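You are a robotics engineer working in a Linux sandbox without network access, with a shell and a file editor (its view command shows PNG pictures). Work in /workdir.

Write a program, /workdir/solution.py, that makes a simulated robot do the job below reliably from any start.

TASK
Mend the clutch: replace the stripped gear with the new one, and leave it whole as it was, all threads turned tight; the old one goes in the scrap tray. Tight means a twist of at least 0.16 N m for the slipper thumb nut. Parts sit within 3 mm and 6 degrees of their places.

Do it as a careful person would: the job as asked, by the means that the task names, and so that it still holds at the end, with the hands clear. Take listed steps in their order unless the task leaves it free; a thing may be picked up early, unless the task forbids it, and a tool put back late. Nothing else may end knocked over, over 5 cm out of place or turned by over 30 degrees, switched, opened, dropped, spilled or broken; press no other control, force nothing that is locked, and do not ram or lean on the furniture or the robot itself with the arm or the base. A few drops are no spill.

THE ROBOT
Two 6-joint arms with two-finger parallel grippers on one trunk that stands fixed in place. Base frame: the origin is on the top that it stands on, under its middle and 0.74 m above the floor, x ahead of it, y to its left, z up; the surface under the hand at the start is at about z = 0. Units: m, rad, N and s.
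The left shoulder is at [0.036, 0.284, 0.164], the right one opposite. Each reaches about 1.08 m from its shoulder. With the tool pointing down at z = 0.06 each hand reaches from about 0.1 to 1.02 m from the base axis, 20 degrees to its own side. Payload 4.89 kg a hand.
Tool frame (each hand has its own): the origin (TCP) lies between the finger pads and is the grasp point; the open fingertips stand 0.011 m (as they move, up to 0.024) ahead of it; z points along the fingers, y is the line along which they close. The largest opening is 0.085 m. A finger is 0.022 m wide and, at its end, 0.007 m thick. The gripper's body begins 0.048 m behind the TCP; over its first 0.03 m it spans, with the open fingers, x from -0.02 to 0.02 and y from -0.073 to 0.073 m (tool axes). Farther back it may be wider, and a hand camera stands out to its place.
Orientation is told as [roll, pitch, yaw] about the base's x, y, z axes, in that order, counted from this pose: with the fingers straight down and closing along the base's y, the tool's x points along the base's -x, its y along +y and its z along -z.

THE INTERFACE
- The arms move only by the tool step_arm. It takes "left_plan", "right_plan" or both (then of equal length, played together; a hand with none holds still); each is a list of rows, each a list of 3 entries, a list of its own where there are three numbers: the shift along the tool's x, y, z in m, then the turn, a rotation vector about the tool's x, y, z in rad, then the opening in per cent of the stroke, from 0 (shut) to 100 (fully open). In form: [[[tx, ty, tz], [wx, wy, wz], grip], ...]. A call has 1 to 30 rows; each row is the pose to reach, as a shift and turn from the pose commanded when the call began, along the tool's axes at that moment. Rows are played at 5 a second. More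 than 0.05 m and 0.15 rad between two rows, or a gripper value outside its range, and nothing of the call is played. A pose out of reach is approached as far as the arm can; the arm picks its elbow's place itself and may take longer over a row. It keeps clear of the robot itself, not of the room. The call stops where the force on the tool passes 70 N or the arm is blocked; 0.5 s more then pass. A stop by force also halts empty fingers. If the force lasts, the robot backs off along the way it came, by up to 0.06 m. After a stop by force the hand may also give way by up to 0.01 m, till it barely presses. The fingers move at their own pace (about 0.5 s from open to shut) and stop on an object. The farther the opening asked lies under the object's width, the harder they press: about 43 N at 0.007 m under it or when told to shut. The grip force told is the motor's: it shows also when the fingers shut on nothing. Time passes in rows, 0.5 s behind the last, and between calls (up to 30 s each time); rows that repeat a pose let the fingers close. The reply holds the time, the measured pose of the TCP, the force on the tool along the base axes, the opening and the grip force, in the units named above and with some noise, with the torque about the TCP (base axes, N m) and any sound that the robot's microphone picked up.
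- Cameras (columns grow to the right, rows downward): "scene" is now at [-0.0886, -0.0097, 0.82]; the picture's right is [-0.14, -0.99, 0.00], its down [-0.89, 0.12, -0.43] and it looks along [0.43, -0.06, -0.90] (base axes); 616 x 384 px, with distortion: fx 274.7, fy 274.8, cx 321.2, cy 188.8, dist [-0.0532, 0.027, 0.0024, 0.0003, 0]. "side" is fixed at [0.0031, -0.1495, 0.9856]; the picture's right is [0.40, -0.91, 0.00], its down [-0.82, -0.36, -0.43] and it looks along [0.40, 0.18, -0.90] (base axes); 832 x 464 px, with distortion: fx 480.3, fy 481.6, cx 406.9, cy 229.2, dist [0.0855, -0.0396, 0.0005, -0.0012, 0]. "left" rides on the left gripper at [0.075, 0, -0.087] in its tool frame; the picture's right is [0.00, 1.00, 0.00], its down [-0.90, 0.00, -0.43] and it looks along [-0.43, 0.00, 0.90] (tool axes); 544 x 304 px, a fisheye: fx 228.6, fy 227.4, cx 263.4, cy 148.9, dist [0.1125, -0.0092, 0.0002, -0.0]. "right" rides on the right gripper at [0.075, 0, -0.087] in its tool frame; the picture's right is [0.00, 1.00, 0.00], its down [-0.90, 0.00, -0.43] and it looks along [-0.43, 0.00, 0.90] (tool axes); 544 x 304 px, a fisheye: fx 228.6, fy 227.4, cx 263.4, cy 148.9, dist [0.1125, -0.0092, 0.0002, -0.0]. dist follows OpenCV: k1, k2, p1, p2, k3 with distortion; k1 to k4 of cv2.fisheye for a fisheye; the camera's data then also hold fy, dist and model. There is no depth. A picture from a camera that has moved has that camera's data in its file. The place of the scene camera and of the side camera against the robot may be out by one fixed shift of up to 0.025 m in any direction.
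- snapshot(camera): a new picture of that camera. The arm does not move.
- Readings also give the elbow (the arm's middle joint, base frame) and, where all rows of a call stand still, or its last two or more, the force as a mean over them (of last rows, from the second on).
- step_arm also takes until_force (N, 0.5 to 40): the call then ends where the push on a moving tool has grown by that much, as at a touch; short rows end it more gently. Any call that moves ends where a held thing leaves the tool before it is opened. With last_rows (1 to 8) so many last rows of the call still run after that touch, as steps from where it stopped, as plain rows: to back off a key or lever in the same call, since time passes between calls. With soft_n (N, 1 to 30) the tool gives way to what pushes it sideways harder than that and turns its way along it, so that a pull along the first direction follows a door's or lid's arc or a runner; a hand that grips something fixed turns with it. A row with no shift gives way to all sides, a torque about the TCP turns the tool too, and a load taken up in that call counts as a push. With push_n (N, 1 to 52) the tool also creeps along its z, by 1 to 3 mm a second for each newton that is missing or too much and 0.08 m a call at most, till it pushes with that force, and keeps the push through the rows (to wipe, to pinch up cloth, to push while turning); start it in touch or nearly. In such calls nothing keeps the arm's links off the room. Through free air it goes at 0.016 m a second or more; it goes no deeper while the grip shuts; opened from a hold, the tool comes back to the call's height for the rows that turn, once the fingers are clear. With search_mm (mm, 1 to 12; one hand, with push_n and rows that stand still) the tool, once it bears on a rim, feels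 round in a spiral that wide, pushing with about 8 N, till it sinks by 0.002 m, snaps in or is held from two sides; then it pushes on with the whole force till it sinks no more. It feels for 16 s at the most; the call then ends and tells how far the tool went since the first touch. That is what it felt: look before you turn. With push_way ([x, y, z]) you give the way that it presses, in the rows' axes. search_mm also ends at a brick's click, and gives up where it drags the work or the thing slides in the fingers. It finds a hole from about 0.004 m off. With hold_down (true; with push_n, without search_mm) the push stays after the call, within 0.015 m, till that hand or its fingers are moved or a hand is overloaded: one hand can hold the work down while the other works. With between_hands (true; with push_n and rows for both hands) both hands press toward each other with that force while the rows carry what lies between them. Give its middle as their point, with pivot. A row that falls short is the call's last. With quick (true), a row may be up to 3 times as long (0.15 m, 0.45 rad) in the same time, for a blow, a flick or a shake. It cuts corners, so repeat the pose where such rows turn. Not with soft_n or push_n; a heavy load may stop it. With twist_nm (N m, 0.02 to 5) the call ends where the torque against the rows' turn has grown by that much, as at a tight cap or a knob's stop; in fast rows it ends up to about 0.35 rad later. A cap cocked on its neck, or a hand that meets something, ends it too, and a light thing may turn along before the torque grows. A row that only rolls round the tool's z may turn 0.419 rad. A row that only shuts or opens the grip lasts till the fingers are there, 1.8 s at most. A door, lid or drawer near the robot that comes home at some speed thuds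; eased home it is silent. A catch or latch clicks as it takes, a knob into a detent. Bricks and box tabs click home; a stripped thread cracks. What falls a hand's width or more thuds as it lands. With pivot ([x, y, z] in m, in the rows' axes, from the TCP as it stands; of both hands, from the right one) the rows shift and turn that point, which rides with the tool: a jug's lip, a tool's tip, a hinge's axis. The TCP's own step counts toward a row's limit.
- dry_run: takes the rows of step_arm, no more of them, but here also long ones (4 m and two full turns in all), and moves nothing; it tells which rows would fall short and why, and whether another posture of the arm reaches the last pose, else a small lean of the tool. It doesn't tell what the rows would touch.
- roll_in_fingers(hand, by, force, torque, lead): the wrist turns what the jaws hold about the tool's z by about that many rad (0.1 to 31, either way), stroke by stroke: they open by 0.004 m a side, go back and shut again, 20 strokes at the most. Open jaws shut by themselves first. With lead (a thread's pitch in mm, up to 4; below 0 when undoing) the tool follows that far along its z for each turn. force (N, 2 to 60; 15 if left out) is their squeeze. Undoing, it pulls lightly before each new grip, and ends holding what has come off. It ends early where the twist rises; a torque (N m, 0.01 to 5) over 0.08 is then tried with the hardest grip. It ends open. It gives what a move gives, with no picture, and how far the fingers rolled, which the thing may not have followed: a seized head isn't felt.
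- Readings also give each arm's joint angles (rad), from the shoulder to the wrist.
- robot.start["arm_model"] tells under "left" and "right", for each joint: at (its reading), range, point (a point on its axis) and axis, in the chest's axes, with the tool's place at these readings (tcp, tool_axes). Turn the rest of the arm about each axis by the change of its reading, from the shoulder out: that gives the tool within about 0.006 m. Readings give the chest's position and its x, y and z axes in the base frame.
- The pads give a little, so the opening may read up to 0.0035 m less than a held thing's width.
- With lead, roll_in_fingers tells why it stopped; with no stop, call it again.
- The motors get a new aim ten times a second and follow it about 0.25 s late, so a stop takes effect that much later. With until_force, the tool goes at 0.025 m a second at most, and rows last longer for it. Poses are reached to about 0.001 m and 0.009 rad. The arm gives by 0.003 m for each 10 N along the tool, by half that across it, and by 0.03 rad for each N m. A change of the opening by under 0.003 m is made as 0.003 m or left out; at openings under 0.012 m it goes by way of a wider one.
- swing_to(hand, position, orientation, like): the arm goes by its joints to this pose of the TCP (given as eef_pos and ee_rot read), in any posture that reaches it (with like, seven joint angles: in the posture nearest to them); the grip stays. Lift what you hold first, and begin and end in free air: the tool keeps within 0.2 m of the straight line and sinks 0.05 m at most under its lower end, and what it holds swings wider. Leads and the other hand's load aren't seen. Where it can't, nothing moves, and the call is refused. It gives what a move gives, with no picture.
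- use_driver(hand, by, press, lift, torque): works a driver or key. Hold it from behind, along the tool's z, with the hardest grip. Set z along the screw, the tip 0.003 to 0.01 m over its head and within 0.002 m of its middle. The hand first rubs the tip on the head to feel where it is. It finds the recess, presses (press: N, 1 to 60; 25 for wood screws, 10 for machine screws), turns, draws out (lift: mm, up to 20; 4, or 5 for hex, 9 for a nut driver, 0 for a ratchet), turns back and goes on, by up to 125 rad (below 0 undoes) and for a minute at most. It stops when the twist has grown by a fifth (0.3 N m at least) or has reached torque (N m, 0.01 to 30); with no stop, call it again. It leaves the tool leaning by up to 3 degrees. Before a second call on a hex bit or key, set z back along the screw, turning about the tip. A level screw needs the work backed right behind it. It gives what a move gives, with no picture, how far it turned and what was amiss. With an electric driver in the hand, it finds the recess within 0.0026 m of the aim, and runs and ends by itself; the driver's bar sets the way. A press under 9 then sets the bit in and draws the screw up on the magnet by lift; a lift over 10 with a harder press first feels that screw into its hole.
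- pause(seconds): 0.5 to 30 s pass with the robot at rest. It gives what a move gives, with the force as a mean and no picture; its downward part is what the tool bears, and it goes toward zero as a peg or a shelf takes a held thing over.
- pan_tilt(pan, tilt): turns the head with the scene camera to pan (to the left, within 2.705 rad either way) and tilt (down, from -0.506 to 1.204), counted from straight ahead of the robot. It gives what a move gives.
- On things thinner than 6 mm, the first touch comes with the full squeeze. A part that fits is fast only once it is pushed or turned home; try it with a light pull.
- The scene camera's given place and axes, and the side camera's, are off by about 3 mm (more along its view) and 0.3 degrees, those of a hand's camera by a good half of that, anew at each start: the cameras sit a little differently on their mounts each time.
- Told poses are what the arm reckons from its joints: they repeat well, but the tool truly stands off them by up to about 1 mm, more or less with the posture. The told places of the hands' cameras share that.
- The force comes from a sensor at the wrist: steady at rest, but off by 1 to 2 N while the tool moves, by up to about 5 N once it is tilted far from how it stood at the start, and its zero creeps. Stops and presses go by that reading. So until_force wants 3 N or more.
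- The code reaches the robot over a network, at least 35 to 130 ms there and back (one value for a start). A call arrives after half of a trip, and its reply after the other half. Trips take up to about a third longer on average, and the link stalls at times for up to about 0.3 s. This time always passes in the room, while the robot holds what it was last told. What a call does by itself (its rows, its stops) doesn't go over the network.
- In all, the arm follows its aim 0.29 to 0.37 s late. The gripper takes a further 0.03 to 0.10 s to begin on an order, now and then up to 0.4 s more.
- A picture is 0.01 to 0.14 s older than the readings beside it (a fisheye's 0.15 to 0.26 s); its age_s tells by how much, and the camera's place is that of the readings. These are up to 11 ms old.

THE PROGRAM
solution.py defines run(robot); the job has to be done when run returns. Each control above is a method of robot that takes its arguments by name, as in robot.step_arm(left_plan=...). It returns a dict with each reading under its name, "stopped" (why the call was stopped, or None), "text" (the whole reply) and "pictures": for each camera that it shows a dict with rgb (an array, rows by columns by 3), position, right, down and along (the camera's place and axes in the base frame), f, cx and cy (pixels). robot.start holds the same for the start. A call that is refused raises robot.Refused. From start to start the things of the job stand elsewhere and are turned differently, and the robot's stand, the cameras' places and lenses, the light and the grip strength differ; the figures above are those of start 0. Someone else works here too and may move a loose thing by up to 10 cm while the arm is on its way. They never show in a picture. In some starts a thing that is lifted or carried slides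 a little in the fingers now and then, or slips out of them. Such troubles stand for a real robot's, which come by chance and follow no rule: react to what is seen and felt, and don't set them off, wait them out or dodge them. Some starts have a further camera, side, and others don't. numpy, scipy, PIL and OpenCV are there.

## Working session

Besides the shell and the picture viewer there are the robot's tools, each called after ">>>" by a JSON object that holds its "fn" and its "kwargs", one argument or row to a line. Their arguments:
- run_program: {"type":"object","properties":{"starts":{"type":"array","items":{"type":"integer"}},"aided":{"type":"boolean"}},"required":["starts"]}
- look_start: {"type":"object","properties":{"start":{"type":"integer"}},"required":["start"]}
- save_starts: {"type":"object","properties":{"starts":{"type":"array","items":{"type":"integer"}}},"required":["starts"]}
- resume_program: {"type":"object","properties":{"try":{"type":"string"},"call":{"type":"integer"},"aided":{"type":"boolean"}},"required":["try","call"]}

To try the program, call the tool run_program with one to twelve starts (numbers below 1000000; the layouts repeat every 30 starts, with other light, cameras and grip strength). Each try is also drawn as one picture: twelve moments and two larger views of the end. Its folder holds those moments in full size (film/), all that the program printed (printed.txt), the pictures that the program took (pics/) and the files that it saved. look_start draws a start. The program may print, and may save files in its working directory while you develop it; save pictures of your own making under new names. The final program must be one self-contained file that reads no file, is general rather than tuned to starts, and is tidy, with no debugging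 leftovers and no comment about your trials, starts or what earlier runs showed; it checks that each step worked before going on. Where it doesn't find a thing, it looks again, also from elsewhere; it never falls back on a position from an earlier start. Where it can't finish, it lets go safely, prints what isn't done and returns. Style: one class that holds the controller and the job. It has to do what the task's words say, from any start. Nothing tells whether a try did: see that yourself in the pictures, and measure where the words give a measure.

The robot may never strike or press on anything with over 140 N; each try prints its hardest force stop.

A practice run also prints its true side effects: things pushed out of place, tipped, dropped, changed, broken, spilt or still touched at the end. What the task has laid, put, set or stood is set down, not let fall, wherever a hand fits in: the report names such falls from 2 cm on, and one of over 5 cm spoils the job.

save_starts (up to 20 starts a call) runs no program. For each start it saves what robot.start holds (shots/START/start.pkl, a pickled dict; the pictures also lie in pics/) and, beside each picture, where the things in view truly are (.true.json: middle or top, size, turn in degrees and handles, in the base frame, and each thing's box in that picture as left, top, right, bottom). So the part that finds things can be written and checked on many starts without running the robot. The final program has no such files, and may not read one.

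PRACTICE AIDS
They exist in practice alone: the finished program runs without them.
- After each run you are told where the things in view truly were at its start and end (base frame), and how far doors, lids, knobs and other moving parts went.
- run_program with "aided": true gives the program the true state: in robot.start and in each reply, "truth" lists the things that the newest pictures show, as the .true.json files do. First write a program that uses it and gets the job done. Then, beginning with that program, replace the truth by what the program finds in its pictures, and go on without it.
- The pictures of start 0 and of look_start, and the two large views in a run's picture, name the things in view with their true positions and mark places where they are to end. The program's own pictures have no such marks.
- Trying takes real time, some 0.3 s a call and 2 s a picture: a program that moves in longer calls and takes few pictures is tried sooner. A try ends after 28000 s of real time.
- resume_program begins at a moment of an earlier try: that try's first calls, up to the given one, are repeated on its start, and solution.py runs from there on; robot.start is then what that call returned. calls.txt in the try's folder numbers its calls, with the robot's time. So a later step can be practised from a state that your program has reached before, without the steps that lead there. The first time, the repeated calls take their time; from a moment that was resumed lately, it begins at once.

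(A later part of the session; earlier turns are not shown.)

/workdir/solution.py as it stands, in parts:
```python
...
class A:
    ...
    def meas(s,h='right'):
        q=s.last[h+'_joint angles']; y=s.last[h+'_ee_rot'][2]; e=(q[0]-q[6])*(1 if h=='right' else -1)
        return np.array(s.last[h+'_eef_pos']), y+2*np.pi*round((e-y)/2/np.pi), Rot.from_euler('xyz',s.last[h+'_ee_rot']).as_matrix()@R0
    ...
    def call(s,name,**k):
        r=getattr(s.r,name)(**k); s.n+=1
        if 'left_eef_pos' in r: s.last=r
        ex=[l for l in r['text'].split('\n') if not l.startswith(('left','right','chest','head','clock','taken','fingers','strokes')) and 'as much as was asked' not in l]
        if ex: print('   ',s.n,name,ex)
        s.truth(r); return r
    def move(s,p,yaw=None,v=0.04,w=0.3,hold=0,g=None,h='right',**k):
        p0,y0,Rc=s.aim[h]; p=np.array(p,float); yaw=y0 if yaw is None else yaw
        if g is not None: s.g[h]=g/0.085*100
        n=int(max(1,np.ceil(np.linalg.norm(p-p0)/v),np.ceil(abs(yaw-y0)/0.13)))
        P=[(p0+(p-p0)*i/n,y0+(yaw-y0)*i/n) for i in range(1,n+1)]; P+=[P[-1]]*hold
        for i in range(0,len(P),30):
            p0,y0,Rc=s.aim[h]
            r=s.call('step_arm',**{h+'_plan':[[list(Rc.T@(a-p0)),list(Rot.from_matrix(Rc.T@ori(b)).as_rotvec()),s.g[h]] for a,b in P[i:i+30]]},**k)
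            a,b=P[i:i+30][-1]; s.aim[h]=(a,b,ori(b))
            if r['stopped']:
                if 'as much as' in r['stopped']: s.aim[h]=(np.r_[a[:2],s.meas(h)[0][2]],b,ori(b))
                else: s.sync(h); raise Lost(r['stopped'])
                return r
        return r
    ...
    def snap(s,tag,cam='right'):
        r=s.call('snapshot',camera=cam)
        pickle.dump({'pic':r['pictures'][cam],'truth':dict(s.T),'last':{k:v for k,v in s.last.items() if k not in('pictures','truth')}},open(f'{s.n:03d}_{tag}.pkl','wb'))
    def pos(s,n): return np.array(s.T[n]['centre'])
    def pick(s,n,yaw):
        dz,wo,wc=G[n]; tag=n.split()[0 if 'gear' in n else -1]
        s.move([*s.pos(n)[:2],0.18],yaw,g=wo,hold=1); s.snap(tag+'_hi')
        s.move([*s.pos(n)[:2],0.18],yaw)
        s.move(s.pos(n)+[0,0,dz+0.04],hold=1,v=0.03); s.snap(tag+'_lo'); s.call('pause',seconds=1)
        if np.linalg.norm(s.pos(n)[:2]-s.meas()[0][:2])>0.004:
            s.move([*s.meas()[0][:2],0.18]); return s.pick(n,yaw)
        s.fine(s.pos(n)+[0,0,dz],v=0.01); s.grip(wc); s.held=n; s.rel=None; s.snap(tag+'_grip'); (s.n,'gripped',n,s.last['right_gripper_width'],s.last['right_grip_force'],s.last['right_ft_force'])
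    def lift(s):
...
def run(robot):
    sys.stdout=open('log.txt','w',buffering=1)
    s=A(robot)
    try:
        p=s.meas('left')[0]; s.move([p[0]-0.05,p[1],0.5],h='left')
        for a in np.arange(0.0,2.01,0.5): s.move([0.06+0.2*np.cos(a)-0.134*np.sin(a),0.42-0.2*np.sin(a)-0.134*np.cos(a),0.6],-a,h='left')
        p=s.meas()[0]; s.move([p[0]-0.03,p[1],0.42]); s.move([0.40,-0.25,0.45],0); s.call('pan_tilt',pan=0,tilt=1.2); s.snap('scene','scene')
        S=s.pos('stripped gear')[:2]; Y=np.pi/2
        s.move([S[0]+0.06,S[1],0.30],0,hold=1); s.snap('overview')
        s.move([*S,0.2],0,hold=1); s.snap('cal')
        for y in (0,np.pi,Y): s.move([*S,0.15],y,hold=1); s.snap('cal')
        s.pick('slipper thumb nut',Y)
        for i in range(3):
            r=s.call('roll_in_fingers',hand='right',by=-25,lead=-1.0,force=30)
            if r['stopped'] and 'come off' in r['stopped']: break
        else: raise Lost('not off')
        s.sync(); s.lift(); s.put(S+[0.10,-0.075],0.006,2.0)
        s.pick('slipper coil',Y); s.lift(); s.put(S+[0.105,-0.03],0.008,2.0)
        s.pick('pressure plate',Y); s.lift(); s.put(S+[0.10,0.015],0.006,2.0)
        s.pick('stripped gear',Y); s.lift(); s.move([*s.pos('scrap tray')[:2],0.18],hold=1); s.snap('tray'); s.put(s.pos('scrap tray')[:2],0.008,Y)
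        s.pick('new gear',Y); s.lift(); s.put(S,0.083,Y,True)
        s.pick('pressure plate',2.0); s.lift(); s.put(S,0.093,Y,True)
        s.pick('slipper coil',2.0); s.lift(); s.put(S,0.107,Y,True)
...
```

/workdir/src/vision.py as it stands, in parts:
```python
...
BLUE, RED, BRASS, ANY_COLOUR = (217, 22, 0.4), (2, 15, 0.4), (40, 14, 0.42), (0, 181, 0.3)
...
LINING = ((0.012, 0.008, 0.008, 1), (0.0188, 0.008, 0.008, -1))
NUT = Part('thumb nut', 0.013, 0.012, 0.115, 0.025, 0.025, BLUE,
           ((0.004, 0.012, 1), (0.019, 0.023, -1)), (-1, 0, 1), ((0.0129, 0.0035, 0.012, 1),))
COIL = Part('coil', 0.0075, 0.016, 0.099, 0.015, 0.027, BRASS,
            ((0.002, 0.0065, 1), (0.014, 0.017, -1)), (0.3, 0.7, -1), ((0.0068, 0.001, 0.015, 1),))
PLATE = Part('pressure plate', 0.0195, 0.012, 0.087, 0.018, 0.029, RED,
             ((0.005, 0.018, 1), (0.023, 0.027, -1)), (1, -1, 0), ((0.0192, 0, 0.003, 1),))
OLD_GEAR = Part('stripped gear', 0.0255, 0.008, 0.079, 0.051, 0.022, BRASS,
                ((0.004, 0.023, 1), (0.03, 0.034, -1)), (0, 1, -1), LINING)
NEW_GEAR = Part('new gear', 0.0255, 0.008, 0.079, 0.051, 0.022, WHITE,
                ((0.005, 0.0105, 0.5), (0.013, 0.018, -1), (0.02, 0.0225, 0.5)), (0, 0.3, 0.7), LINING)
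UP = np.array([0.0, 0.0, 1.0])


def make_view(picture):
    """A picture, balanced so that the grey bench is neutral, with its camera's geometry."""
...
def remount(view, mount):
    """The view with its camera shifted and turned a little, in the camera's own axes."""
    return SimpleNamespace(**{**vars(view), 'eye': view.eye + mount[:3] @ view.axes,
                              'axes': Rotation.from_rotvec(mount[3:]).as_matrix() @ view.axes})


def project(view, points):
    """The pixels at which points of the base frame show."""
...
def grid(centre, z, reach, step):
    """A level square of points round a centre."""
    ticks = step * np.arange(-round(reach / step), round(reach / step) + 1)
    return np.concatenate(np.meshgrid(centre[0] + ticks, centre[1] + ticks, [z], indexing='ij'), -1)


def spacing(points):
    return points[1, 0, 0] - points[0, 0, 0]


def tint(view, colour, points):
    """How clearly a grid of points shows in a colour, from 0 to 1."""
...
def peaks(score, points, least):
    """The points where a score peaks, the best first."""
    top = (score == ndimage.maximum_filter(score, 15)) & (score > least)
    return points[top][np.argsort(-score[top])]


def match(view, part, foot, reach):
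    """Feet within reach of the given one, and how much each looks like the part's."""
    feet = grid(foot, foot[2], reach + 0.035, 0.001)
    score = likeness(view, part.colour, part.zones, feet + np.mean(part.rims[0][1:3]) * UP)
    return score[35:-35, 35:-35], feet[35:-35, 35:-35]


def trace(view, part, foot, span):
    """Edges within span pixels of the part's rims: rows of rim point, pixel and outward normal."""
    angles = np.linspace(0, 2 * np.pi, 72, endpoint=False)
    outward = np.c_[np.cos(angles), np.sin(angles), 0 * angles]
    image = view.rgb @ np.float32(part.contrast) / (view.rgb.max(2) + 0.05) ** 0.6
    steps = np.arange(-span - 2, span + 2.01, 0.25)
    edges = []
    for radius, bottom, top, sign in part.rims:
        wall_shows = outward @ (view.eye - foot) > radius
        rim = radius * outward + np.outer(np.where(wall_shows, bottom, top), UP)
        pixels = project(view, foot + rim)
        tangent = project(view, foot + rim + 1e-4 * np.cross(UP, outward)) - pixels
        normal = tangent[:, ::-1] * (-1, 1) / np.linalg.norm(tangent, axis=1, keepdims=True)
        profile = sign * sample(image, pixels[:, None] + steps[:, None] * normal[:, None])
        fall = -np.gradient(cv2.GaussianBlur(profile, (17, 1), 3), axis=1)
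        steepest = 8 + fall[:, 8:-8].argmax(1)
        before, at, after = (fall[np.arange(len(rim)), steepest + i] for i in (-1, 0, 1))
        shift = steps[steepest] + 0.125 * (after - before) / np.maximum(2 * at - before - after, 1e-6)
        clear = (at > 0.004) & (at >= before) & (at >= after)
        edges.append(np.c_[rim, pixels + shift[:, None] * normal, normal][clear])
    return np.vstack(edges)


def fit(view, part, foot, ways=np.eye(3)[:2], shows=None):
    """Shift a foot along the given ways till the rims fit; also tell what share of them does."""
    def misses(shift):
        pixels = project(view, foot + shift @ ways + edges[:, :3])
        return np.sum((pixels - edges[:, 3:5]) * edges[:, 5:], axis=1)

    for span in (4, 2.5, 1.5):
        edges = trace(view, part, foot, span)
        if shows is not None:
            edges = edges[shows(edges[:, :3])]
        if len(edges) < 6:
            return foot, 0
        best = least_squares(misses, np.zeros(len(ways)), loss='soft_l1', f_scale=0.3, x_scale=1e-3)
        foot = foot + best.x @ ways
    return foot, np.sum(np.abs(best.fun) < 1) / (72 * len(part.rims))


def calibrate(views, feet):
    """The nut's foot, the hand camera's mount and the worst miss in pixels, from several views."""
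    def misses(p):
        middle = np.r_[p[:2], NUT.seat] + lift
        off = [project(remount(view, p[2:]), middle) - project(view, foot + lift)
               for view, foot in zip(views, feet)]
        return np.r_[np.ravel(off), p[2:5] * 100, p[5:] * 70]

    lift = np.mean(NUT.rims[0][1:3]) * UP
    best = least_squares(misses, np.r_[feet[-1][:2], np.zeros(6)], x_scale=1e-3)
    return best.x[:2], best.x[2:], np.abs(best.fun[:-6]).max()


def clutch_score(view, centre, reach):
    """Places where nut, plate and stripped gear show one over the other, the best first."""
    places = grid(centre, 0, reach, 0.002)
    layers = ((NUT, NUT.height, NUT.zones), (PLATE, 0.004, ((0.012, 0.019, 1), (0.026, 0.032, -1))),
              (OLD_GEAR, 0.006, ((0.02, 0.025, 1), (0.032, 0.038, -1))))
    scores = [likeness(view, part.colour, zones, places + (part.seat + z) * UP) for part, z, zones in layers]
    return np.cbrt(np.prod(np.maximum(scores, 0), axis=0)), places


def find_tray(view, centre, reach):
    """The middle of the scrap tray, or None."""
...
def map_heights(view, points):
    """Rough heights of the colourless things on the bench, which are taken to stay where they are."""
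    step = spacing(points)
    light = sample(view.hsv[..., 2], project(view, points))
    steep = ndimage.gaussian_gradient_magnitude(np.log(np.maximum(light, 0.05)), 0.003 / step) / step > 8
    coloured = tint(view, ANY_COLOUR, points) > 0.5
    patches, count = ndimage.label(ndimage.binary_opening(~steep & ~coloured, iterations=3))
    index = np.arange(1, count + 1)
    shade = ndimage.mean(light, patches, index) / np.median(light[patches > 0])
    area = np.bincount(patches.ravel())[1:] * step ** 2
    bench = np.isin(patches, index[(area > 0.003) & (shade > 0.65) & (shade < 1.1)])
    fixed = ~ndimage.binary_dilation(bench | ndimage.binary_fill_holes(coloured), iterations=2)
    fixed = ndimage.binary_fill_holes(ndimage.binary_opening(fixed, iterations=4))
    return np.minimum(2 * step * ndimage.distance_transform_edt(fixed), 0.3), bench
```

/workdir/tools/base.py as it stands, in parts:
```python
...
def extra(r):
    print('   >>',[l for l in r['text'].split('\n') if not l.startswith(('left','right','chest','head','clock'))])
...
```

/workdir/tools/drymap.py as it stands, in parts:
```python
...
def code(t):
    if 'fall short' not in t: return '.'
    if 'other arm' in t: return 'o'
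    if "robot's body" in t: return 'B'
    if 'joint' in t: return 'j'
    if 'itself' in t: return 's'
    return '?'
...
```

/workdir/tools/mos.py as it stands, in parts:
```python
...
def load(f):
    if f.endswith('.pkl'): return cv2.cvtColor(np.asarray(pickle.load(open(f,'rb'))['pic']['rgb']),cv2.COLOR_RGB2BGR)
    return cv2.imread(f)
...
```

```bash
cd /workdir && python3 - <<'E'
s=open('src/vision.py').read()
s=s.replace('''UP = np.array([0.0, 0.0, 1.0])
''','''
SHAFT_TOP = 0.124
THREAD = 0.006      # How far the nut travels on its thread.
PITCH_MM = 1.0
TIGHT = 0.3         # N m, with a margin over the 0.16 asked for.
PEG_SEAT = 0.016    # Height of the spare gear's foot on its peg.
TRAY_FLOOR = 0.004
TRAVEL = 0.18       # Height of the TCP at which a held part clears the shaft.
SURVEY = 0.3        # Height of the TCP at which the hand clears everything on the bench.
WIDEST = 0.085
GAP = 0.015         # How much wider than a part the fingers open.
YAW_RANGE = (-1.5, 3.2)
UP = np.array([0.0, 0.0, 1.0])

Pose = namedtuple('Pose', 'tcp yaw axes')


def pose(tcp, yaw):
    """The tool pointing straight down. The yaw is counted on past half a turn."""
    return Pose(np.array(tcp, float), yaw, Rotation.from_euler('z', yaw).as_matrix() * (-1, 1, -1))


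def at(place, z):
    return np.array([place[0], place[1], z])


def apart(points, place):
    """Level distance."""
    return np.linalg.norm(points[..., :2] - place[:2], axis=-1)
''')
s=s.replace("before, at, after = (","before, peak, after = (").replace("2 * at - before","2 * peak - before").replace("(at > 0.004) & (at >= before) & (at >= after)","(peak > 0.004) & (peak >= before) & (peak >= after)")
# trace/fit: the rims that can show
s=s.replace('''def trace(view, part, foot, span):
    """Edges within span pixels of the part's rims: rows of rim point, pixel and outward normal."""
    angles = np.linspace(0, 2 * np.pi, 72, endpoint=False)
    outward = np.c_[np.cos(angles), np.sin(angles), 0 * angles]
''','''def trace(view, part, foot, outward, span):
    """Edges within span pixels of the part's rims: rows of rim point, pixel and outward normal."""
''')
i=s.index('def fit('); j=s.index('def calibrate')
s=s[:i]+'''def fit(view, part, foot, ways=np.eye(3)[:2], jaws=None):
    """Shift a foot along the given ways till the rims fit; also tell what share of them does.

    With jaws, the line along which fingers hold the part, only the rims between them count.
    """
    def misses(shift):
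        pixels = project(view, foot + shift @ ways + edges[:, :3])
        return np.sum((pixels - edges[:, 3:5]) * edges[:, 5:], axis=1)

    angles = np.linspace(0, 2 * np.pi, 90, endpoint=False)
    outward = np.c_[np.cos(angles), np.sin(angles), 0 * angles]
    if jaws is not None:
        outward = outward[part.radius * np.abs(outward @ jaws) < part.width / 2 - 0.002]
    for span in (4, 2.5, 1.5):
        edges = trace(view, part, foot, outward, span)
        if len(edges) < 6:
            return foot, 0
        best = least_squares(misses, np.zeros(len(ways)), loss='soft_l1', f_scale=0.3, x_scale=1e-3)
        foot = foot + best.x @ ways
    return foot, np.sum(np.abs(best.fun) < 1) / (len(outward) * len(part.rims))


'''+s[j:]
s=s.replace("middle = np.r_[p[:2], NUT.seat] + lift","middle = at(p, NUT.seat) + lift")
s=s.replace("def clutch_score(","def find_clutches(").replace("    return np.cbrt(np.prod(np.maximum(scores, 0), axis=0)), places","    return peaks(np.cbrt(np.prod(np.maximum(scores, 0), axis=0)), places, 0.25)")
i=s.index("    fixed = ndimage.binary_fill_holes(ndimage.binary_opening(fixed")
s=s[:i]+'''    fixed = ndimage.binary_fill_holes(ndimage.binary_opening(fixed, iterations=4))
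    depth = step * ndimage.distance_transform_edt(fixed)
    return 2 * depth * ndimage.binary_dilation(depth > 0.035, iterations=round(0.06 / step), mask=fixed)
'''
s=s.replace('"""Rough heights of the colourless things on the bench, which are taken to stay where they are."""','"""Rough heights of the large colourless things on the bench, rising steeply from their edges."""')
open('src/vision.py','w').write(s)
E
cat > tools/t6.py <<'E'
import sys,glob,pickle,time; sys.path.insert(0,'src')
from vision import *
from collections import defaultdict
np.set_printoptions(precision=2,suppress=True,linewidth=200)
N={'nut':('slipper thumb nut',NUT),'coil':('slipper coil',COIL),'plate':('pressure plate',PLATE),'stripped':('stripped gear',OLD_GEAR),'new':('new gear',NEW_GEAR)}
ld=lambda f: pickle.load(open(f,'rb'))
def mv(x):
    v=make_view(x['pic']); R=Rotation.from_euler('xyz',x['last']['right_ee_rot']).as_matrix()*(-1,1,-1); v.eye=x['last']['right_eef_pos']+R@[.075,0,-.087]; return v
St=defaultdict(list)
for d in sorted(glob.glob('runs/01[45]*')):
    if d.endswith('19'): continue
    D=[ld(f) for f in sorted(glob.glob(d+'/*cal.pkl'))+glob.glob(d+'/*overview.pkl')]
    S=np.array(D[0]['truth']['stripped gear']['centre'][:2]); V=[mv(x) for x in D]
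    s,m,res=calibrate(V,[fit(v,NUT,np.r_[S,.115])[0] for v in V]); St['S err'].append([*(s-S)*1e3,res])
    for f in sorted(glob.glob(d+'/*.pkl')):
        tag=f.split('/')[-1][4:-4].split('_')
        if tag[-1] not in('hi','lo'): continue
        x=ld(f); v=remount(mv(x),m); n,P=N[tag[0]]; C=np.array(x['truth'][n]['centre'])-[0,0,P.height/2]
        if C[2]<.05:
            sc,ft=match(v,P,C,.13); near=apart(ft,C)<.006; k=np.unravel_index(np.where(near,sc,-9).argmax(),sc.shape); p,q=fit(v,P,ft[k])
            far=np.where((apart(ft,C)>.03),sc,-9); k2=np.unravel_index(far.argmax(),sc.shape)
            St[f'loose {tag[0]} {tag[1]}'].append([sc[k],q,apart(ft[k],C)*1e3,apart(p,C)*1e3,far.max(),fit(v,P,ft[k2])[1]])
        elif tag[1]=='hi':
            for key,(n,P) in N.items():
                on=x['truth'].get(n,{'centre':[0,0,1]})['centre'][2]>.05
                if on and key!=tag[0]: continue
                ft=at(s,P.seat); p,q=fit(v,P,ft,UP[None])
                St[f'shaft {key} {on}'].append([match(v,P,ft,.001)[0].max(),q,(p[2]-P.seat)*1e3,max(match(v,P,at(s,z),.001)[0].max() for z in np.arange(P.seat,.126,.009))])
for k,v in sorted(St.items()):
    v=np.array(v); print(k.ljust(22),len(v),*[np.percentile(c,[0,50,100]) for c in v.T])
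E
time python3 tools/t6.py
```

```text
S err                  17 [-0.31 -0.07  0.39] [-0.59  0.01  0.23] [0.12 0.28 0.7 ]
loose coil hi          18 [0.77 0.89 0.93] [0.91 1.   1.  ] [0.   1.   1.41] [0.13 0.71 1.66] [0.47 0.67 0.7 ] [0.24 0.46 0.5 ]
loose coil lo          18 [0.   0.99 1.  ] [0. 1. 1.] [1.   3.   5.83] [0.12 0.5  5.83] [0.48 0.77 0.99] [0.26 0.31 1.  ]
loose new hi           16 [1. 1. 1.] [1. 1. 1.] [0.   0.   1.41] [0.14 0.51 0.97] [0.27 0.34 0.59] [0.19 0.28 0.46]
loose new lo           16 [1. 1. 1.] [1. 1. 1.] [0.   0.   1.41] [0.19 0.5  0.91] [0.34 0.36 0.47] [0.17 0.24 0.34]
loose nut hi           16 [0.7 1.  1. ] [1. 1. 1.] [0.   1.41 3.61] [0.06 0.7  2.09] [0.35 0.5  0.96] [0.29 0.37 0.5 ]
loose nut lo           16 [1. 1. 1.] [0.87 0.92 1.  ] [1.   2.24 3.  ] [0.1  0.58 1.17] [0.   0.   0.36] [0.   0.   0.21]
loose plate hi         17 [0.64 1.   1.  ] [1. 1. 1.] [0.   1.   2.24] [0.13 0.75 1.37] [0.19 0.22 0.45] [0.13 0.14 0.26]
loose plate lo         17 [0.3 1.  1. ] [0.23 1.   1.  ] [1.   1.41 5.1 ] [0.06 0.49 6.79] [0.12 0.22 0.26] [0.07 0.12 0.21]
shaft coil False       32 [-0.21 -0.17 -0.09] [0.  0.  0.3] [-3.21  0.    9.04] [0.04 0.15 0.26]
shaft coil True        16 [0.4  0.43 0.51] [0.42 0.62 0.69] [-4.28 -2.16 -0.59] [0.4  0.43 0.51]
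shaft new False        65 [-0.15 -0.    0.09] [0.04 0.28 0.82] [-5.65  0.68  8.74] [0.33 0.45 0.6 ]
shaft nut False        48 [0. 0. 0.] [0.   0.09 0.22] [-6.39 -2.34  5.71] [0. 0. 0.]
shaft nut True         17 [1. 1. 1.] [0.88 0.99 1.  ] [-0.25  0.29  1.28] [1. 1. 1.]
shaft plate False      16 [-0.  0.  0.] [0.   0.   0.29] [ 0.   0.  10.6] [0. 0. 0.]
shaft plate True       16 [0.91 0.93 0.94] [0.76 0.94 0.96] [-0.58  0.47  1.5 ] [0.91 0.93 0.94]
shaft stripped True    16 [0.83 0.85 0.87] [0.69 0.89 0.92] [-0.88 -0.19  0.7 ] [0.83 0.85 0.87]
real	0m22.168s
user	0m21.948s
sys	0m0.316s
```

```bash
cd /workdir && python3 - <<'E'
s=open('src/vision.py').read()
s=s.replace('''    top = (score == ndimage.maximum_filter(score, 15)) & (score > least)
    return points[top][np.argsort(-score[top])]''','''    smooth = ndimage.gaussian_filter(score.astype(float), 1.5)
    top = (smooth == ndimage.maximum_filter(smooth, 15)) & (score > least)
    return points[top][np.argsort(-score[top])]''')
s=s.replace("0.115, 0.025, 0.025, BLUE","0.115, 0.025, 0.026, BLUE")
s=s.replace('''def calibrate(''','''def sight(view, part, near, reach):
    """The feet at which the view shows the part standing free."""
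    fits = [fit(view, part, foot) for foot in peaks(*match(view, part, near, reach), 0.55)[:8]]
    return [foot for foot, share in fits if share > 0.7]


def height_on_shaft(view, part, shaft):
    """How far over its seat the part is on the shaft, or None where it doesn't show there."""
    least = 0.3 if part is COIL else 0.65  # The shaft hides much of the coil.
    for z in np.arange(part.seat, SHAFT_TOP + 0.003, 0.005):
        foot, share = fit(view, part, at(shaft, z), UP[None])
        if share > least and match(view, part, foot, 0.001)[0].max() > least:
            return max(foot[2] - part.seat, 0)
    return None


def calibrate(''')
open('src/vision.py','w').write(s)
E
cat > src/job.py <<'E'


class ClutchMender:
    """Drives the arms and does the job. A step that didn't work raises RuntimeError."""

    def __init__(self, robot):
        self.robot = robot
        self.readings = robot.start
        self.aims = {hand: self.measured(hand) for hand in ('left', 'right')}
        self.opening = WIDEST
        tcp, _, axes = self.measured()
        self.camera = (robot.start['pictures']['right']['position'] - tcp) @ axes
        self.mounts = {'right': np.zeros(6), 'scene': np.zeros(6)}
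        self.shaft = None      # Where the shaft stands.
        self.yaw = 0.0         # The yaw at which the fingers pass on both sides of the pinion.
        self.tray = None       # Where the scrap tray was last seen.
        self.cells = None      # A grid over the bench,
        self.heights = None    # the heights of the fixed things on it,
        self.taken = None      # and where the small loose things lie.
        self.feet = {}         # Where the parts were last seen or let go.
        self.held = None       # The part in the fingers,
        self.in_hand = None    # and its foot in the tool's axes.

    # Moving

    def call(self, control, **arguments):
        """Use a control and tell why it stopped."""
        self.readings = getattr(self.robot, control)(**arguments)
        return self.readings['stopped'] or ''

    def measured(self, hand='right'):
        angles, joints = self.readings[hand + '_ee_rot'], self.readings[hand + '_joint angles']
        wound = (joints[0] - joints[-1]) * (1 if hand == 'right' else -1)
        yaw = angles[2] + 2 * np.pi * round((wound - angles[2]) / (2 * np.pi))
        return Pose(np.array(self.readings[hand + '_eef_pos']), yaw,
                    Rotation.from_euler('xyz', angles).as_matrix() * (-1, 1, -1))

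    def path(self, goal, step, hand='right'):
        start = self.aims[hand]
        count = 1 + int(max(np.linalg.norm(goal.tcp - start.tcp) / step, abs(goal.yaw - start.yaw) / 0.13))
        return [pose(tcp, yaw) for tcp, yaw in zip(np.linspace(start.tcp, goal.tcp, count + 1),
                                                   np.linspace(start.yaw, goal.yaw, count + 1))][1:]

    def rows(self, poses, hand='right'):
        tcp, _, axes = self.aims[hand]
        return [[((p.tcp - tcp) @ axes).tolist(), Rotation.from_matrix(axes.T @ p.axes).as_rotvec().tolist(),
                 100 * self.opening / WIDEST] for p in poses]

    def play(self, poses, hand='right', **options):
        """Go through the poses. True if a touch ended that."""
        for first in range(0, len(poses), 30):
            some = poses[first:first + 30]
            stop = self.call('step_arm', **{hand + '_plan': self.rows(some, hand)}, **options)
            touched = 'as much as was asked' in stop
            if touched:
                self.aims[hand] = pose(at(some[-1].tcp, self.measured(hand).tcp[2]), some[-1].yaw)
            else:
                self.aims[hand] = self.measured(hand) if stop else some[-1]
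            self.check_hold()
            if touched:
                return True
            if stop:
                raise RuntimeError(f'the arm stopped: {stop}')
        return False

    def move(self, tcp, yaw=None, step=0.04, hand='right'):
        """Go straight through free air. True if the tool got as near as its motors' steps allow."""
        goal = pose(tcp, self.aims[hand].yaw if yaw is None else yaw)
        self.play(self.path(goal, step, hand) + [goal], hand)
        reached = self.measured(hand)
        if np.linalg.norm(reached.tcp - goal.tcp) > 0.01:
            self.aims[hand] = reached
            raise RuntimeError('a place is out of reach')
        # The motors aim in steps of 1 mm and half a degree, so only whole steps can be made up.
        shift = np.round((reached.tcp - goal.tcp) / 0.00115) * 0.001
        turn = np.round(Rotation.from_matrix(reached.axes @ goal.axes.T).as_rotvec() / 0.011) * np.radians(0.5)
        self.aims[hand] = Pose(goal.tcp + shift, goal.yaw, Rotation.from_rotvec(turn).as_matrix() @ goal.axes)
        return not (shift.any() or turn.any())

    def settle(self, tcp):
        """Go there exactly."""
        for _ in range(3):
            if self.move(tcp, step=0.02):
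                return

    def lower(self, z, force=5, step=0.0015):
        """Go straight down. True if the tool touched something on the way."""
        tcp, yaw, _ = self.aims['right']
        return self.play(self.path(pose(at(tcp, z), yaw), step), until_force=force)

    def rise(self, z=TRAVEL, step=0.04):
        tcp = self.aims['right'].tcp
        if tcp[2] < z - 0.002:
            self.move(at(tcp, z), step=step)

    def hover(self, place, z=TRAVEL, yaws=None, down_to=TRAVEL):
        """Go over a place, with the first of the yaws at which the arm reaches it. False if none does."""
        self.rise(z)
        level = np.clip(self.aims['right'].tcp[2], z, max(z, SURVEY))
        for yaw in self.yaws_near(self.yaw) if yaws is None else yaws:
            way = self.path(pose(at(place, level), yaw), 0.04)[::-2][::-1] + [pose(at(place, down_to), yaw)]
            if 'fall short' not in self.robot.dry_run(right_plan=self.rows(way))['text']:
                self.move(at(place, level), yaw)
                if level > z + 0.002:
                    self.move(at(place, z))
                return True
        return False

    def over_shaft(self):
        if not self.hover(self.shaft, yaws=[self.yaw]):
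            raise RuntimeError('the shaft is out of reach')

    @staticmethod
    def yaws_near(yaw):
        """The yaws that the wrist allows, the nearest first."""
        turns = sorted(np.arange(-20, 21) * np.pi / 10, key=abs)
        return [yaw + turn for turn in turns if YAW_RANGE[0] < yaw + turn < YAW_RANGE[1]]

    def grip(self, opening):
        self.opening = opening
        self.play([self.aims['right']] * 2)

    def fold_left_arm(self):
        """Swing the left arm round its base, out of the picture and out of the right arm's way."""
        self.move(at(self.aims['left'].tcp - (0.05, 0, 0), 0.5), hand='left')
        for angle in np.linspace(0, -2, 5):
            self.move(Rotation.from_euler('z', angle).apply((0.2, -0.134, 0.6)) + (0.06, 0.42, 0), angle, hand='left')

    def stand_aside(self):
        """Take the right arm out of the scene camera's view of the bench."""
        self.rise(SURVEY + 0.04)
        self.move((0.4, -0.25, 0.45), 0)

    # Seeing

    def look(self, camera='right'):
        self.call('pause', seconds=0.5)  # A picture lags behind the readings.
        view = make_view(self.robot.snapshot(camera=camera)['pictures'][camera])
        if camera == 'right':
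            tcp, _, axes = self.measured()
            view.eye = tcp + axes @ self.camera
        return remount(view, self.mounts[camera])

    def look_below(self):
        """Look, and note what lies on the bench under the hand."""
        view = self.look()
        under = apart(self.cells, self.measured().tcp) < (0.045 if self.held else 0.08)
        self.taken[under] = (tint(view, ANY_COLOUR, self.cells + 0.008 * UP) > 0.5)[under]
        return view

    def views_of(self, place):
        """Views of a place from above, from other sides, of the whole bench and round the clutch."""
        for z, yaw in ((TRAVEL, self.yaw), (SURVEY, 0), (SURVEY, np.pi)):
            if self.hover(place, z, self.yaws_near(yaw)):
                yield self.look()
        self.stand_aside()
        yield self.look('scene')
        for shift in ((0.1, 0.2), (0.1, 0), (0.1, -0.2)):
            if self.hover(self.shaft + shift, SURVEY):
                yield self.look()

    def on_map(self, layer, points):
        """A map's values under some points."""
        index = (points[..., :2] - self.cells[0, 0, :2]) / spacing(self.cells)
        return ndimage.map_coordinates(layer, np.moveaxis(index, -1, 0), order=1, mode='nearest')

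    def room(self, blocked):
        """How far each cell is from the blocked ones; below zero among them."""
        distance = ndimage.distance_transform_edt
        return spacing(self.cells) * (distance(~blocked) - distance(blocked))

    def free_yaws(self, part, foot):
        """Yaws at which to take or leave a part, those with the most room for the hand first."""
        others = self.taken & (apart(self.cells, foot) > part.radius + 0.005)
        heights = np.maximum(self.heights, 0.015 * others)
        half = (part.width + GAP) / 2
        yaws = np.array(self.yaws_near(self.yaw))
        score = -0.001 * np.abs(yaws - self.yaw)
        # Fingers, links, body and camera: height over the fingertips, and extent along x and y.
        for z, back, front, side in ((0.001, -0.011, 0.011, half + 0.009), (0.035, -0.014, 0.014, half + 0.03),
                                     (0.06, -0.02, 0.02, 0.07), (0.08, 0, 0.1, 0.03)):
            room = self.room(heights > foot[2] + z)
            points = np.mgrid[back:front:9j, -side:side:15j].reshape(2, -1).T
            score += [min(self.on_map(room, foot + points @ pose(foot, yaw).axes.T[:2]).min(), 0.012)
                      for yaw in yaws]
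        return yaws[np.argsort(-score)]

    def find_clutch(self):
        """Find the clutch, and map the bench round it."""
        self.fold_left_arm()
        for pan in (0, 0.5, -0.5):
            self.stand_aside()
            self.call('pan_tilt', pan=pan, tilt=1.2)
            scene = self.look('scene')
            for guess in find_clutches(scene, (0.35, 0), 0.55)[:3]:
                if not self.hover(guess + (0.06, 0, 0), SURVEY, [0]):
                    continue
                above = self.look()
                for place in find_clutches(above, guess, 0.1)[:1]:
                    self.measure_shaft(above, at(place, NUT.seat))
                    self.mounts['scene'][:3] += scene.axes @ (at(self.shaft, 0) - guess)
                    scene.eye += at(self.shaft, 0) - guess
                    self.map_bench(scene, above)
                    return
        raise RuntimeError('the clutch is nowhere to be seen')

    def measure_shaft(self, above, foot):
        """Look at the nut from three sides: that gives the shaft's place and the hand camera's."""
        views = [above]
        for z, yaw in ((0.2, 0), (0.155, 0), (0.155, np.pi), (0.155, np.pi / 2)):
            self.move(at(foot, z), yaw)
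            views.append(self.look())
        feet = [sight(view, NUT, foot, 0.01) for view in views]
        if not all(feet):
            raise RuntimeError('the nut does not show on the shaft')
        self.shaft, mount, miss = calibrate(views, [seen[0] for seen in feet])
        if miss > 1.5:
            raise RuntimeError('the views of the nut disagree')
        self.mounts['right'] += mount

    def map_bench(self, scene, above):
        self.cells = grid(self.shaft, 0, 0.4, 0.002)
        offsets = self.cells[..., :2] - self.shaft
        distance = apart(self.cells, self.shaft)
        motor_plate = tint(above, BLUE, self.cells + OLD_GEAR.seat * UP) * (distance > 0.028) * (distance < 0.06)
        away = -np.tensordot(motor_plate, offsets)
        heading = np.arctan2(away[1], away[0])
        self.yaw = heading % np.pi
        along, across = np.moveaxis(offsets @ Rotation.from_euler('z', heading).as_matrix()[:2, :2], -1, 0)
        base = (np.abs(along - 0.008) < 0.073) & (np.abs(across) < 0.04)
        gearbox = (np.abs(along - 0.005) < 0.056) & (np.abs(across) < 0.028)
        self.heights = np.select([distance < NUT.radius, gearbox, base], [SHAFT_TOP, PLATE.seat, 0.006],
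                                 map_heights(scene, self.cells) * (distance > 0.11))
        self.taken = tint(scene, ANY_COLOUR, self.cells + 0.008 * UP) > 0.5
        self.tray = find_tray(scene, self.shaft, 0.5)
        spares = self.sight_on_bench(scene, NEW_GEAR, at(self.shaft, PEG_SEAT), 0.4)
        self.feet[NEW_GEAR] = spares[0] if spares else at(self.shaft, PEG_SEAT)

    def sight_on_bench(self, view, part, near, reach):
        """Where the part shows, leaving out what is on the clutch or printed on a leaflet."""
        def in_the_open(foot):
            ray = np.linspace(foot + 0.02 * UP, view.eye, 200)
            return np.all(self.on_map(self.heights, ray) < ray[:, 2])

        return [foot for foot in sight(view, part, near, reach) if in_the_open(foot)]

    def find(self, part):
        """Find a loose part, and end over it."""
        last = self.feet[part]
        for view in self.views_of(last):
            for foot in self.sight_on_bench(view, part, last, view.eye[2] / 2)[:3]:
                if not self.hover(foot):
                    continue
                for seen in self.sight_on_bench(self.look_below(), part, foot, 0.01):
                    self.feet[part] = seen
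                    return seen
        raise RuntimeError(f'the {part.name} is nowhere to be seen')

    def look_at_tray(self):
        """Find the tray from straight above; the camera sits beside the fingers."""
        if self.tray is not None and self.hover(self.tray - 0.05 * pose(UP, self.yaw).axes[:2, 0]):
            view = self.look()
            self.tray = find_tray(view, self.tray, 0.2)
            if self.tray is not None:
                return view
        for view in self.views_of(self.measured().tcp):
            self.tray = find_tray(view, self.shaft, 0.5)
            if self.tray is not None:
                raise RuntimeError('the scrap tray is not where it was')
        raise RuntimeError('the scrap tray is nowhere to be seen')

    # Handling

    def held_foot(self):
        tcp, _, axes = self.measured()
        return tcp + axes @ self.in_hand

    def check_hold(self):
        if self.held and self.readings['right_gripper_width'] < self.held.width - 0.005:
            part, self.held = self.held, None
            self.feet[part] = at(self.held_foot(), 0)
            raise RuntimeError(f'the {part.name} slipped out of the fingers')

    def has_slid(self, view):
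        """Whether the held part shows elsewhere in the fingers than where it was gripped."""
        axes, foot = self.measured().axes, self.held_foot()
        seen, share = fit(view, self.held, foot, axes.T[:1], axes.T[1])
        return share < 0.4 or np.linalg.norm(seen - foot) > 0.002

    def seize(self, part, foot):
        """Come down round a part with open fingers, and grip it."""
        self.settle(foot + (part.hold + 0.02) * UP)
        self.lower(foot[2] + part.hold, step=0.002)
        if self.measured().tcp[2] > foot[2] + part.hold + 0.003:
            raise RuntimeError(f'the fingers met something beside the {part.name}')
        self.grip(part.width - 0.008)
        if abs(self.readings['right_gripper_width'] - part.width) > 0.003:
            self.grip(part.width + GAP)
            raise RuntimeError(f'the fingers missed the {part.name}')
        tcp, _, axes = self.measured()
        self.held, self.in_hand = part, (foot - tcp) @ axes * (1, 0, 1)

    def pick_up(self, part):
        self.opening = part.width + GAP
        foot = self.find(part)
        if not self.hover(foot, yaws=self.free_yaws(part, foot), down_to=foot[2] + part.hold):
            raise RuntimeError(f'the {part.name} is out of reach')
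        if self.lower(foot[2] + part.hold + 0.04, 6, 0.005):
            raise RuntimeError(f'the hand met something over the {part.name}')
        seen = sight(self.look(), part, foot, 0.008)
        if not seen or apart(seen[0], foot) > 0.004:
            raise RuntimeError(f'the {part.name} has moved')
        self.seize(part, seen[0])
        self.taken &= apart(self.cells, foot) > part.radius + 0.005
        self.rise(foot[2] + part.hold + 0.02, 0.005)

    def pull_off(self, part):
        """Take a part off the shaft. False if it isn't there."""
        self.opening = part.width + GAP
        self.over_shaft()
        height = height_on_shaft(self.look(), part, self.shaft)
        if height is None:
            self.feet.setdefault(part, at(self.shaft, 0))
            return False
        self.seize(part, at(self.shaft, part.seat + (height if height > 0.002 else 0)))
        if part is NUT:
            self.unscrew()
        self.rise(SHAFT_TOP + part.hold + 0.008, 0.004)
        return True

    def roll(self, way, **options):
        """Turn the nut by about two turns, on (1) or off (-1), and tell why that stopped."""
        stop = self.call('roll_in_fingers', hand='right', by=25 * way, lead=PITCH_MM * way, force=30, **options)
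        self.aims['right'] = self.measured()
        return stop

    def unscrew(self):
        for _ in range(5):
            if 'come off' in self.roll(-1):
                return
        self.let_go()
        raise RuntimeError('the nut did not come off')

    def let_go(self):
        part, self.held = self.held, None
        self.feet[part] = at(self.held_foot(), 0)
        self.grip(part.width + GAP - 0.003)
        self.rise(self.aims['right'].tcp[2] + 0.02, 0.01)
        self.rise()

    def set_down(self, floor):
        """Lower the held part till it stands at that height, and leave it."""
        part = self.held
        z = floor + self.in_hand[2]
        if not self.lower(z + 0.015, 5, 0.005):
            self.lower(z - 0.006, 3)
        if self.held_foot()[2] > floor + 0.01:
            raise RuntimeError(f'something is under the {part.name}')
        self.let_go()
        self.feet[part][2] = floor

    def park(self):
        """Stand the held part on a free patch of the bench beyond the clutch."""
        part = self.held
        for _ in range(4):
            room = self.room(self.taken | (self.heights > 0))
            score = np.minimum(room, 0.045) - 0.06 * apart(self.cells, self.shaft)
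            spots = peaks(np.where(self.cells[..., 0] > self.shaft[0], score, -1), self.cells, 0)
            spot = next((spot for spot in spots[:8]
                         if self.hover(spot, yaws=self.free_yaws(part, spot)[:3], down_to=part.hold)), None)
            if spot is None:
                break
            self.look_below()
            if not self.taken[apart(self.cells, spot) < part.radius + 0.01].any():
                self.set_down(0)
                return
        raise RuntimeError(f'there is no free place for the {part.name}')

    def feel_for_hole(self):
        self.call('step_arm', right_plan=self.rows([self.aims['right']] * 3), push_n=8, search_mm=3)
        self.aims['right'] = self.measured()
        self.check_hold()

    def slip_on(self, rest):
        """Lead the held part down the shaft to where it comes to rest, and leave it."""
        part = self.held
        self.over_shaft()
        if not self.has_slid(self.look()):
            self.settle(at(self.shaft, SHAFT_TOP + 0.005) - self.measured().axes @ self.in_hand)
            for _ in range(4):
                self.lower(rest + self.in_hand[2] - 0.004)
                if self.held_foot()[2] < min(rest + 0.003, (rest + SHAFT_TOP) / 2):
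                    self.let_go()
                    return
                self.feel_for_hole()
            self.rise(step=0.004)
        self.park()
        raise RuntimeError(f'the {part.name} needs a new grip')

    # The job

    def lay_aside(self, part):
        if self.held or self.pull_off(part):
            self.park()
        self.find(part)

    def scrap(self, gear):
        if not (self.held or self.pull_off(gear)):
            self.pick_up(gear)
        self.look_at_tray()
        if not self.hover(self.tray, down_to=gear.hold):
            raise RuntimeError('the scrap tray is out of reach')
        self.set_down(TRAY_FLOOR)
        view = self.look_at_tray()
        if not sight(view, gear, at(self.tray, TRAY_FLOOR), 0.035):
            raise RuntimeError(f'the {gear.name} is not in the scrap tray')

    def fit_on(self, part):
        rest = THREAD if part is NUT else 0
        if not self.held and not (apart(self.feet[part], self.shaft) < 0.01 and self.pull_off(part)):
            self.pick_up(part)
        self.slip_on(part.seat + rest)
        self.over_shaft()
        height = height_on_shaft(self.look(), part, self.shaft)
        if height is None or height > rest + 0.0025:
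            raise RuntimeError(f'the {part.name} is not in its place')

    def screw_on(self, nut):
        self.fit_on(nut)
        self.settle(at(self.shaft, nut.seat + THREAD + nut.hold))
        tight = any('torque asked' in self.roll(1, torque=TIGHT) for _ in range(5))
        self.grip(nut.width + GAP)
        self.over_shaft()
        height = height_on_shaft(self.look(), nut, self.shaft)
        if not tight or height is None or height > 0.002:
            raise RuntimeError('the nut did not turn tight on the coil')

    def attempt(self, step, *arguments):
        """Do a step, starting over from a safe height where it goes wrong. True once it worked."""
        for _ in range(6):
            try:
                self.rise(step=0.01)
                step(*arguments)
                return True
            except (RuntimeError, self.robot.Refused) as trouble:
                print(f'Trouble: {trouble}.')
        return False

    def withdraw(self):
        if self.held:
            self.park()
        self.stand_aside()

    def mend(self):
        steps = [('find the clutch', self.find_clutch)]
        steps += [(f'take off the {part.name}', self.lay_aside, part) for part in (NUT, COIL, PLATE)]
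        steps += [('scrap the stripped gear', self.scrap, OLD_GEAR)]
        steps += [(f'put on the {part.name}', self.fit_on, part) for part in (NEW_GEAR, PLATE, COIL)]
        steps += [('screw the thumb nut tight', self.screw_on, NUT)]
        while steps and self.attempt(*steps[0][1:]):
            steps.pop(0)
        if not self.attempt(self.withdraw):
            steps.append(('draw the hand back',))
        print('Not done: ' + ', '.join(step[0] for step in steps) + '.' if steps else 'The clutch is mended.')


def run(robot):
    ClutchMender(robot).mend()
E
cat > src/dev.py <<'E'


# ---------------------------------------------------------------- practice logging only
import sys, pickle, time, traceback
np.set_printoptions(precision=4, suppress=True, linewidth=200)
NAMES = {'new gear': NEW_GEAR, 'stripped gear': OLD_GEAR, 'pressure plate': PLATE, 'slipper coil': COIL, 'slipper thumb nut': NUT,
         'scrap tray': None, 'gear board': None, 'clutch board': None}
def short(x):
    if isinstance(x, Part): return x.name
    if isinstance(x, SimpleNamespace): return 'view'
    if isinstance(x, (float, np.floating)): return f'{x:.4f}'
    if isinstance(x, (list, tuple)): return '[' + ' '.join(short(v) for v in x[:4]) + ']'
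    if isinstance(x, np.ndarray): return str(x.ravel()[:4])
    return str(x)
class Spy:
    def __init__(s, robot):
        s.r = robot; s.start = robot.start; s.Refused = robot.Refused; s.n = 0; s.T = {}; s.last = robot.start; s.m = None; s.rel = None; s.truth(robot.start); s.fmax = 0
    def truth(s, r):
        for t in r.get('truth') or []:
            n = t['name']
            if n in NAMES and 'centre' in t:
                o = s.T.get(n); s.T[n] = t
                if s.m and s.m.held is not None and NAMES[n] is s.m.held:
                    R = Rotation.from_euler('xyz', s.last['right_ee_rot']).as_matrix() * (-1, 1, -1)
                    rel = np.r_[(np.array(t['centre']) - s.last['right_eef_pos']) @ R * 1000, t['tilt']]
                    if s.rel is None or s.rel[0] != n: s.rel = (n, rel)
                    if np.abs(rel - s.rel[1]).max() > 1.9: print('   ', s.n, 'INHAND', n, s.rel[1].round(1), '->', rel.round(1), 't', s.last['clock']); s.rel = (n, rel)
                elif o and (np.abs(np.array(o['centre']) - t['centre']).max() > 0.0025 or abs(o['tilt'] - t['tilt']) > 3):
                    print('   ', s.n, 'MOVED', n, o['centre'], '->', t['centre'], t['yaw'], t['tilt'], 't', s.last['clock'], 'hand', s.last['right_eef_pos'])
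        if s.m and s.m.held is None: s.rel = None
    def __getattr__(s, name):
        def f(**k):
            r = getattr(s.r, name)(**k); s.n += 1
            if 'right_eef_pos' in r: s.last = r
            ex = [l for l in r['text'].split('\n') if not l.startswith(('left', 'right', 'chest', 'head', 'clock', 'taken', 'strokes', 'every row')) and 'as much as was asked' not in l and 'mean' not in l]
            if ex: print('   ', s.n, name, ' | '.join(ex)[:330], 't', s.last['clock'])
            s.truth(r)
            if name == 'snapshot':
                pickle.dump({'pic': r['pictures'][k['camera']], 'truth': dict(s.T), 'last': {a: b for a, b in s.last.items() if a not in ('pictures', 'truth')},
                             'state': {a: getattr(s.m, a) for a in ('camera', 'mounts', 'shaft', 'yaw', 'in_hand')}}, open(f'{s.n:03d}.pkl', 'wb'))
            return r
        return f
def logged(f, name, spy, skip=0):
    def g(*a, **k):
        out = f(*a, **k); L = spy.last
        more = f"| tcp {L['right_eef_pos']} F {L['right_ft_force']} w {L['right_gripper_width']}" if name in ('lower', 'seize', 'feel_for_hole', 'roll') else ''
        if name in ('seize', 'slip_on', 'screw_on', 'park'): more += f" in_hand {spy.m.in_hand} " + str([(t['centre'], t['yaw'], t['tilt']) for n, t in spy.T.items() if NAMES[n] is not None and NAMES[n] is (a[1] if len(a) > 1 else None)])
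        if name == 'map_bench': more = f"shaft {spy.m.shaft} yaw {spy.m.yaw:.2f} mount {spy.m.mounts['right']} tray {spy.m.tray} new {spy.m.feet[NEW_GEAR]}"
        print(spy.n, name, *[short(x) for x in a[skip:]], '->', short(out), more); return out
    return g
def instrument(robot):
    spy = Spy(robot)
    for n in LOGGED:
        if hasattr(ClutchMender, n): setattr(ClutchMender, n, logged(getattr(ClutchMender, n), n, spy, 1))
        elif n in globals(): globals()[n] = logged(globals()[n], n, spy)
    plain = fit
    def fit2(view, part, foot, *a, **k):
        out = plain(view, part, foot, *a, **k)
        if len(a) > 1: print(spy.n, 'in-hand fit', part.name, ((out[0] - foot) @ spy.m.measured().axes * 1e3).round(2), round(out[1], 2))
        return out
    globals()['fit'] = fit2
    spy.m = ClutchMender(spy)
    return spy
LOGGED = 'lower seize feel_for_hole roll slip_on screw_on park map_bench find free_yaws sight height_on_shaft calibrate find_tray'.split()
def run(robot):
    out = sys.stdout; sys.stdout = open('log.txt', 'w', buffering=1)
    spy = instrument(robot)
    try: globals().get('experiment', ClutchMender.mend)(spy.m)
    except Exception: traceback.print_exc(file=sys.stdout)
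    for n, t in spy.T.items():
        if NAMES[n]: print('END', n, t['centre'], t['yaw'], t['tilt'])
    print('CLOCK', spy.last['clock'], 'calls', spy.n)
    sys.stdout = out
    print(' '.join(l.strip()[:90] for l in open('log.txt') if l.startswith(('Trouble', 'Not done', 'The clutch', 'Traceback')))[:500])
E
cat > tools/build.sh <<'E'
#!/bin/bash
# build.sh [dev [extra.py]] : solution.py = vision + job (+ practice logging)
cd /workdir; cat src/vision.py src/job.py > solution.py
[ "$1" = dev ] && cat src/dev.py $2 >> solution.py
python3 -c "import solution" && wc -l solution.py
E
chmod +x tools/build.sh; tools/build.sh dev; df -h /workdir | tail -1; du -sh runs
```

```text
802 solution.py
/dev/vda        252G  2.5G   79G   3% /
936M	runs
```

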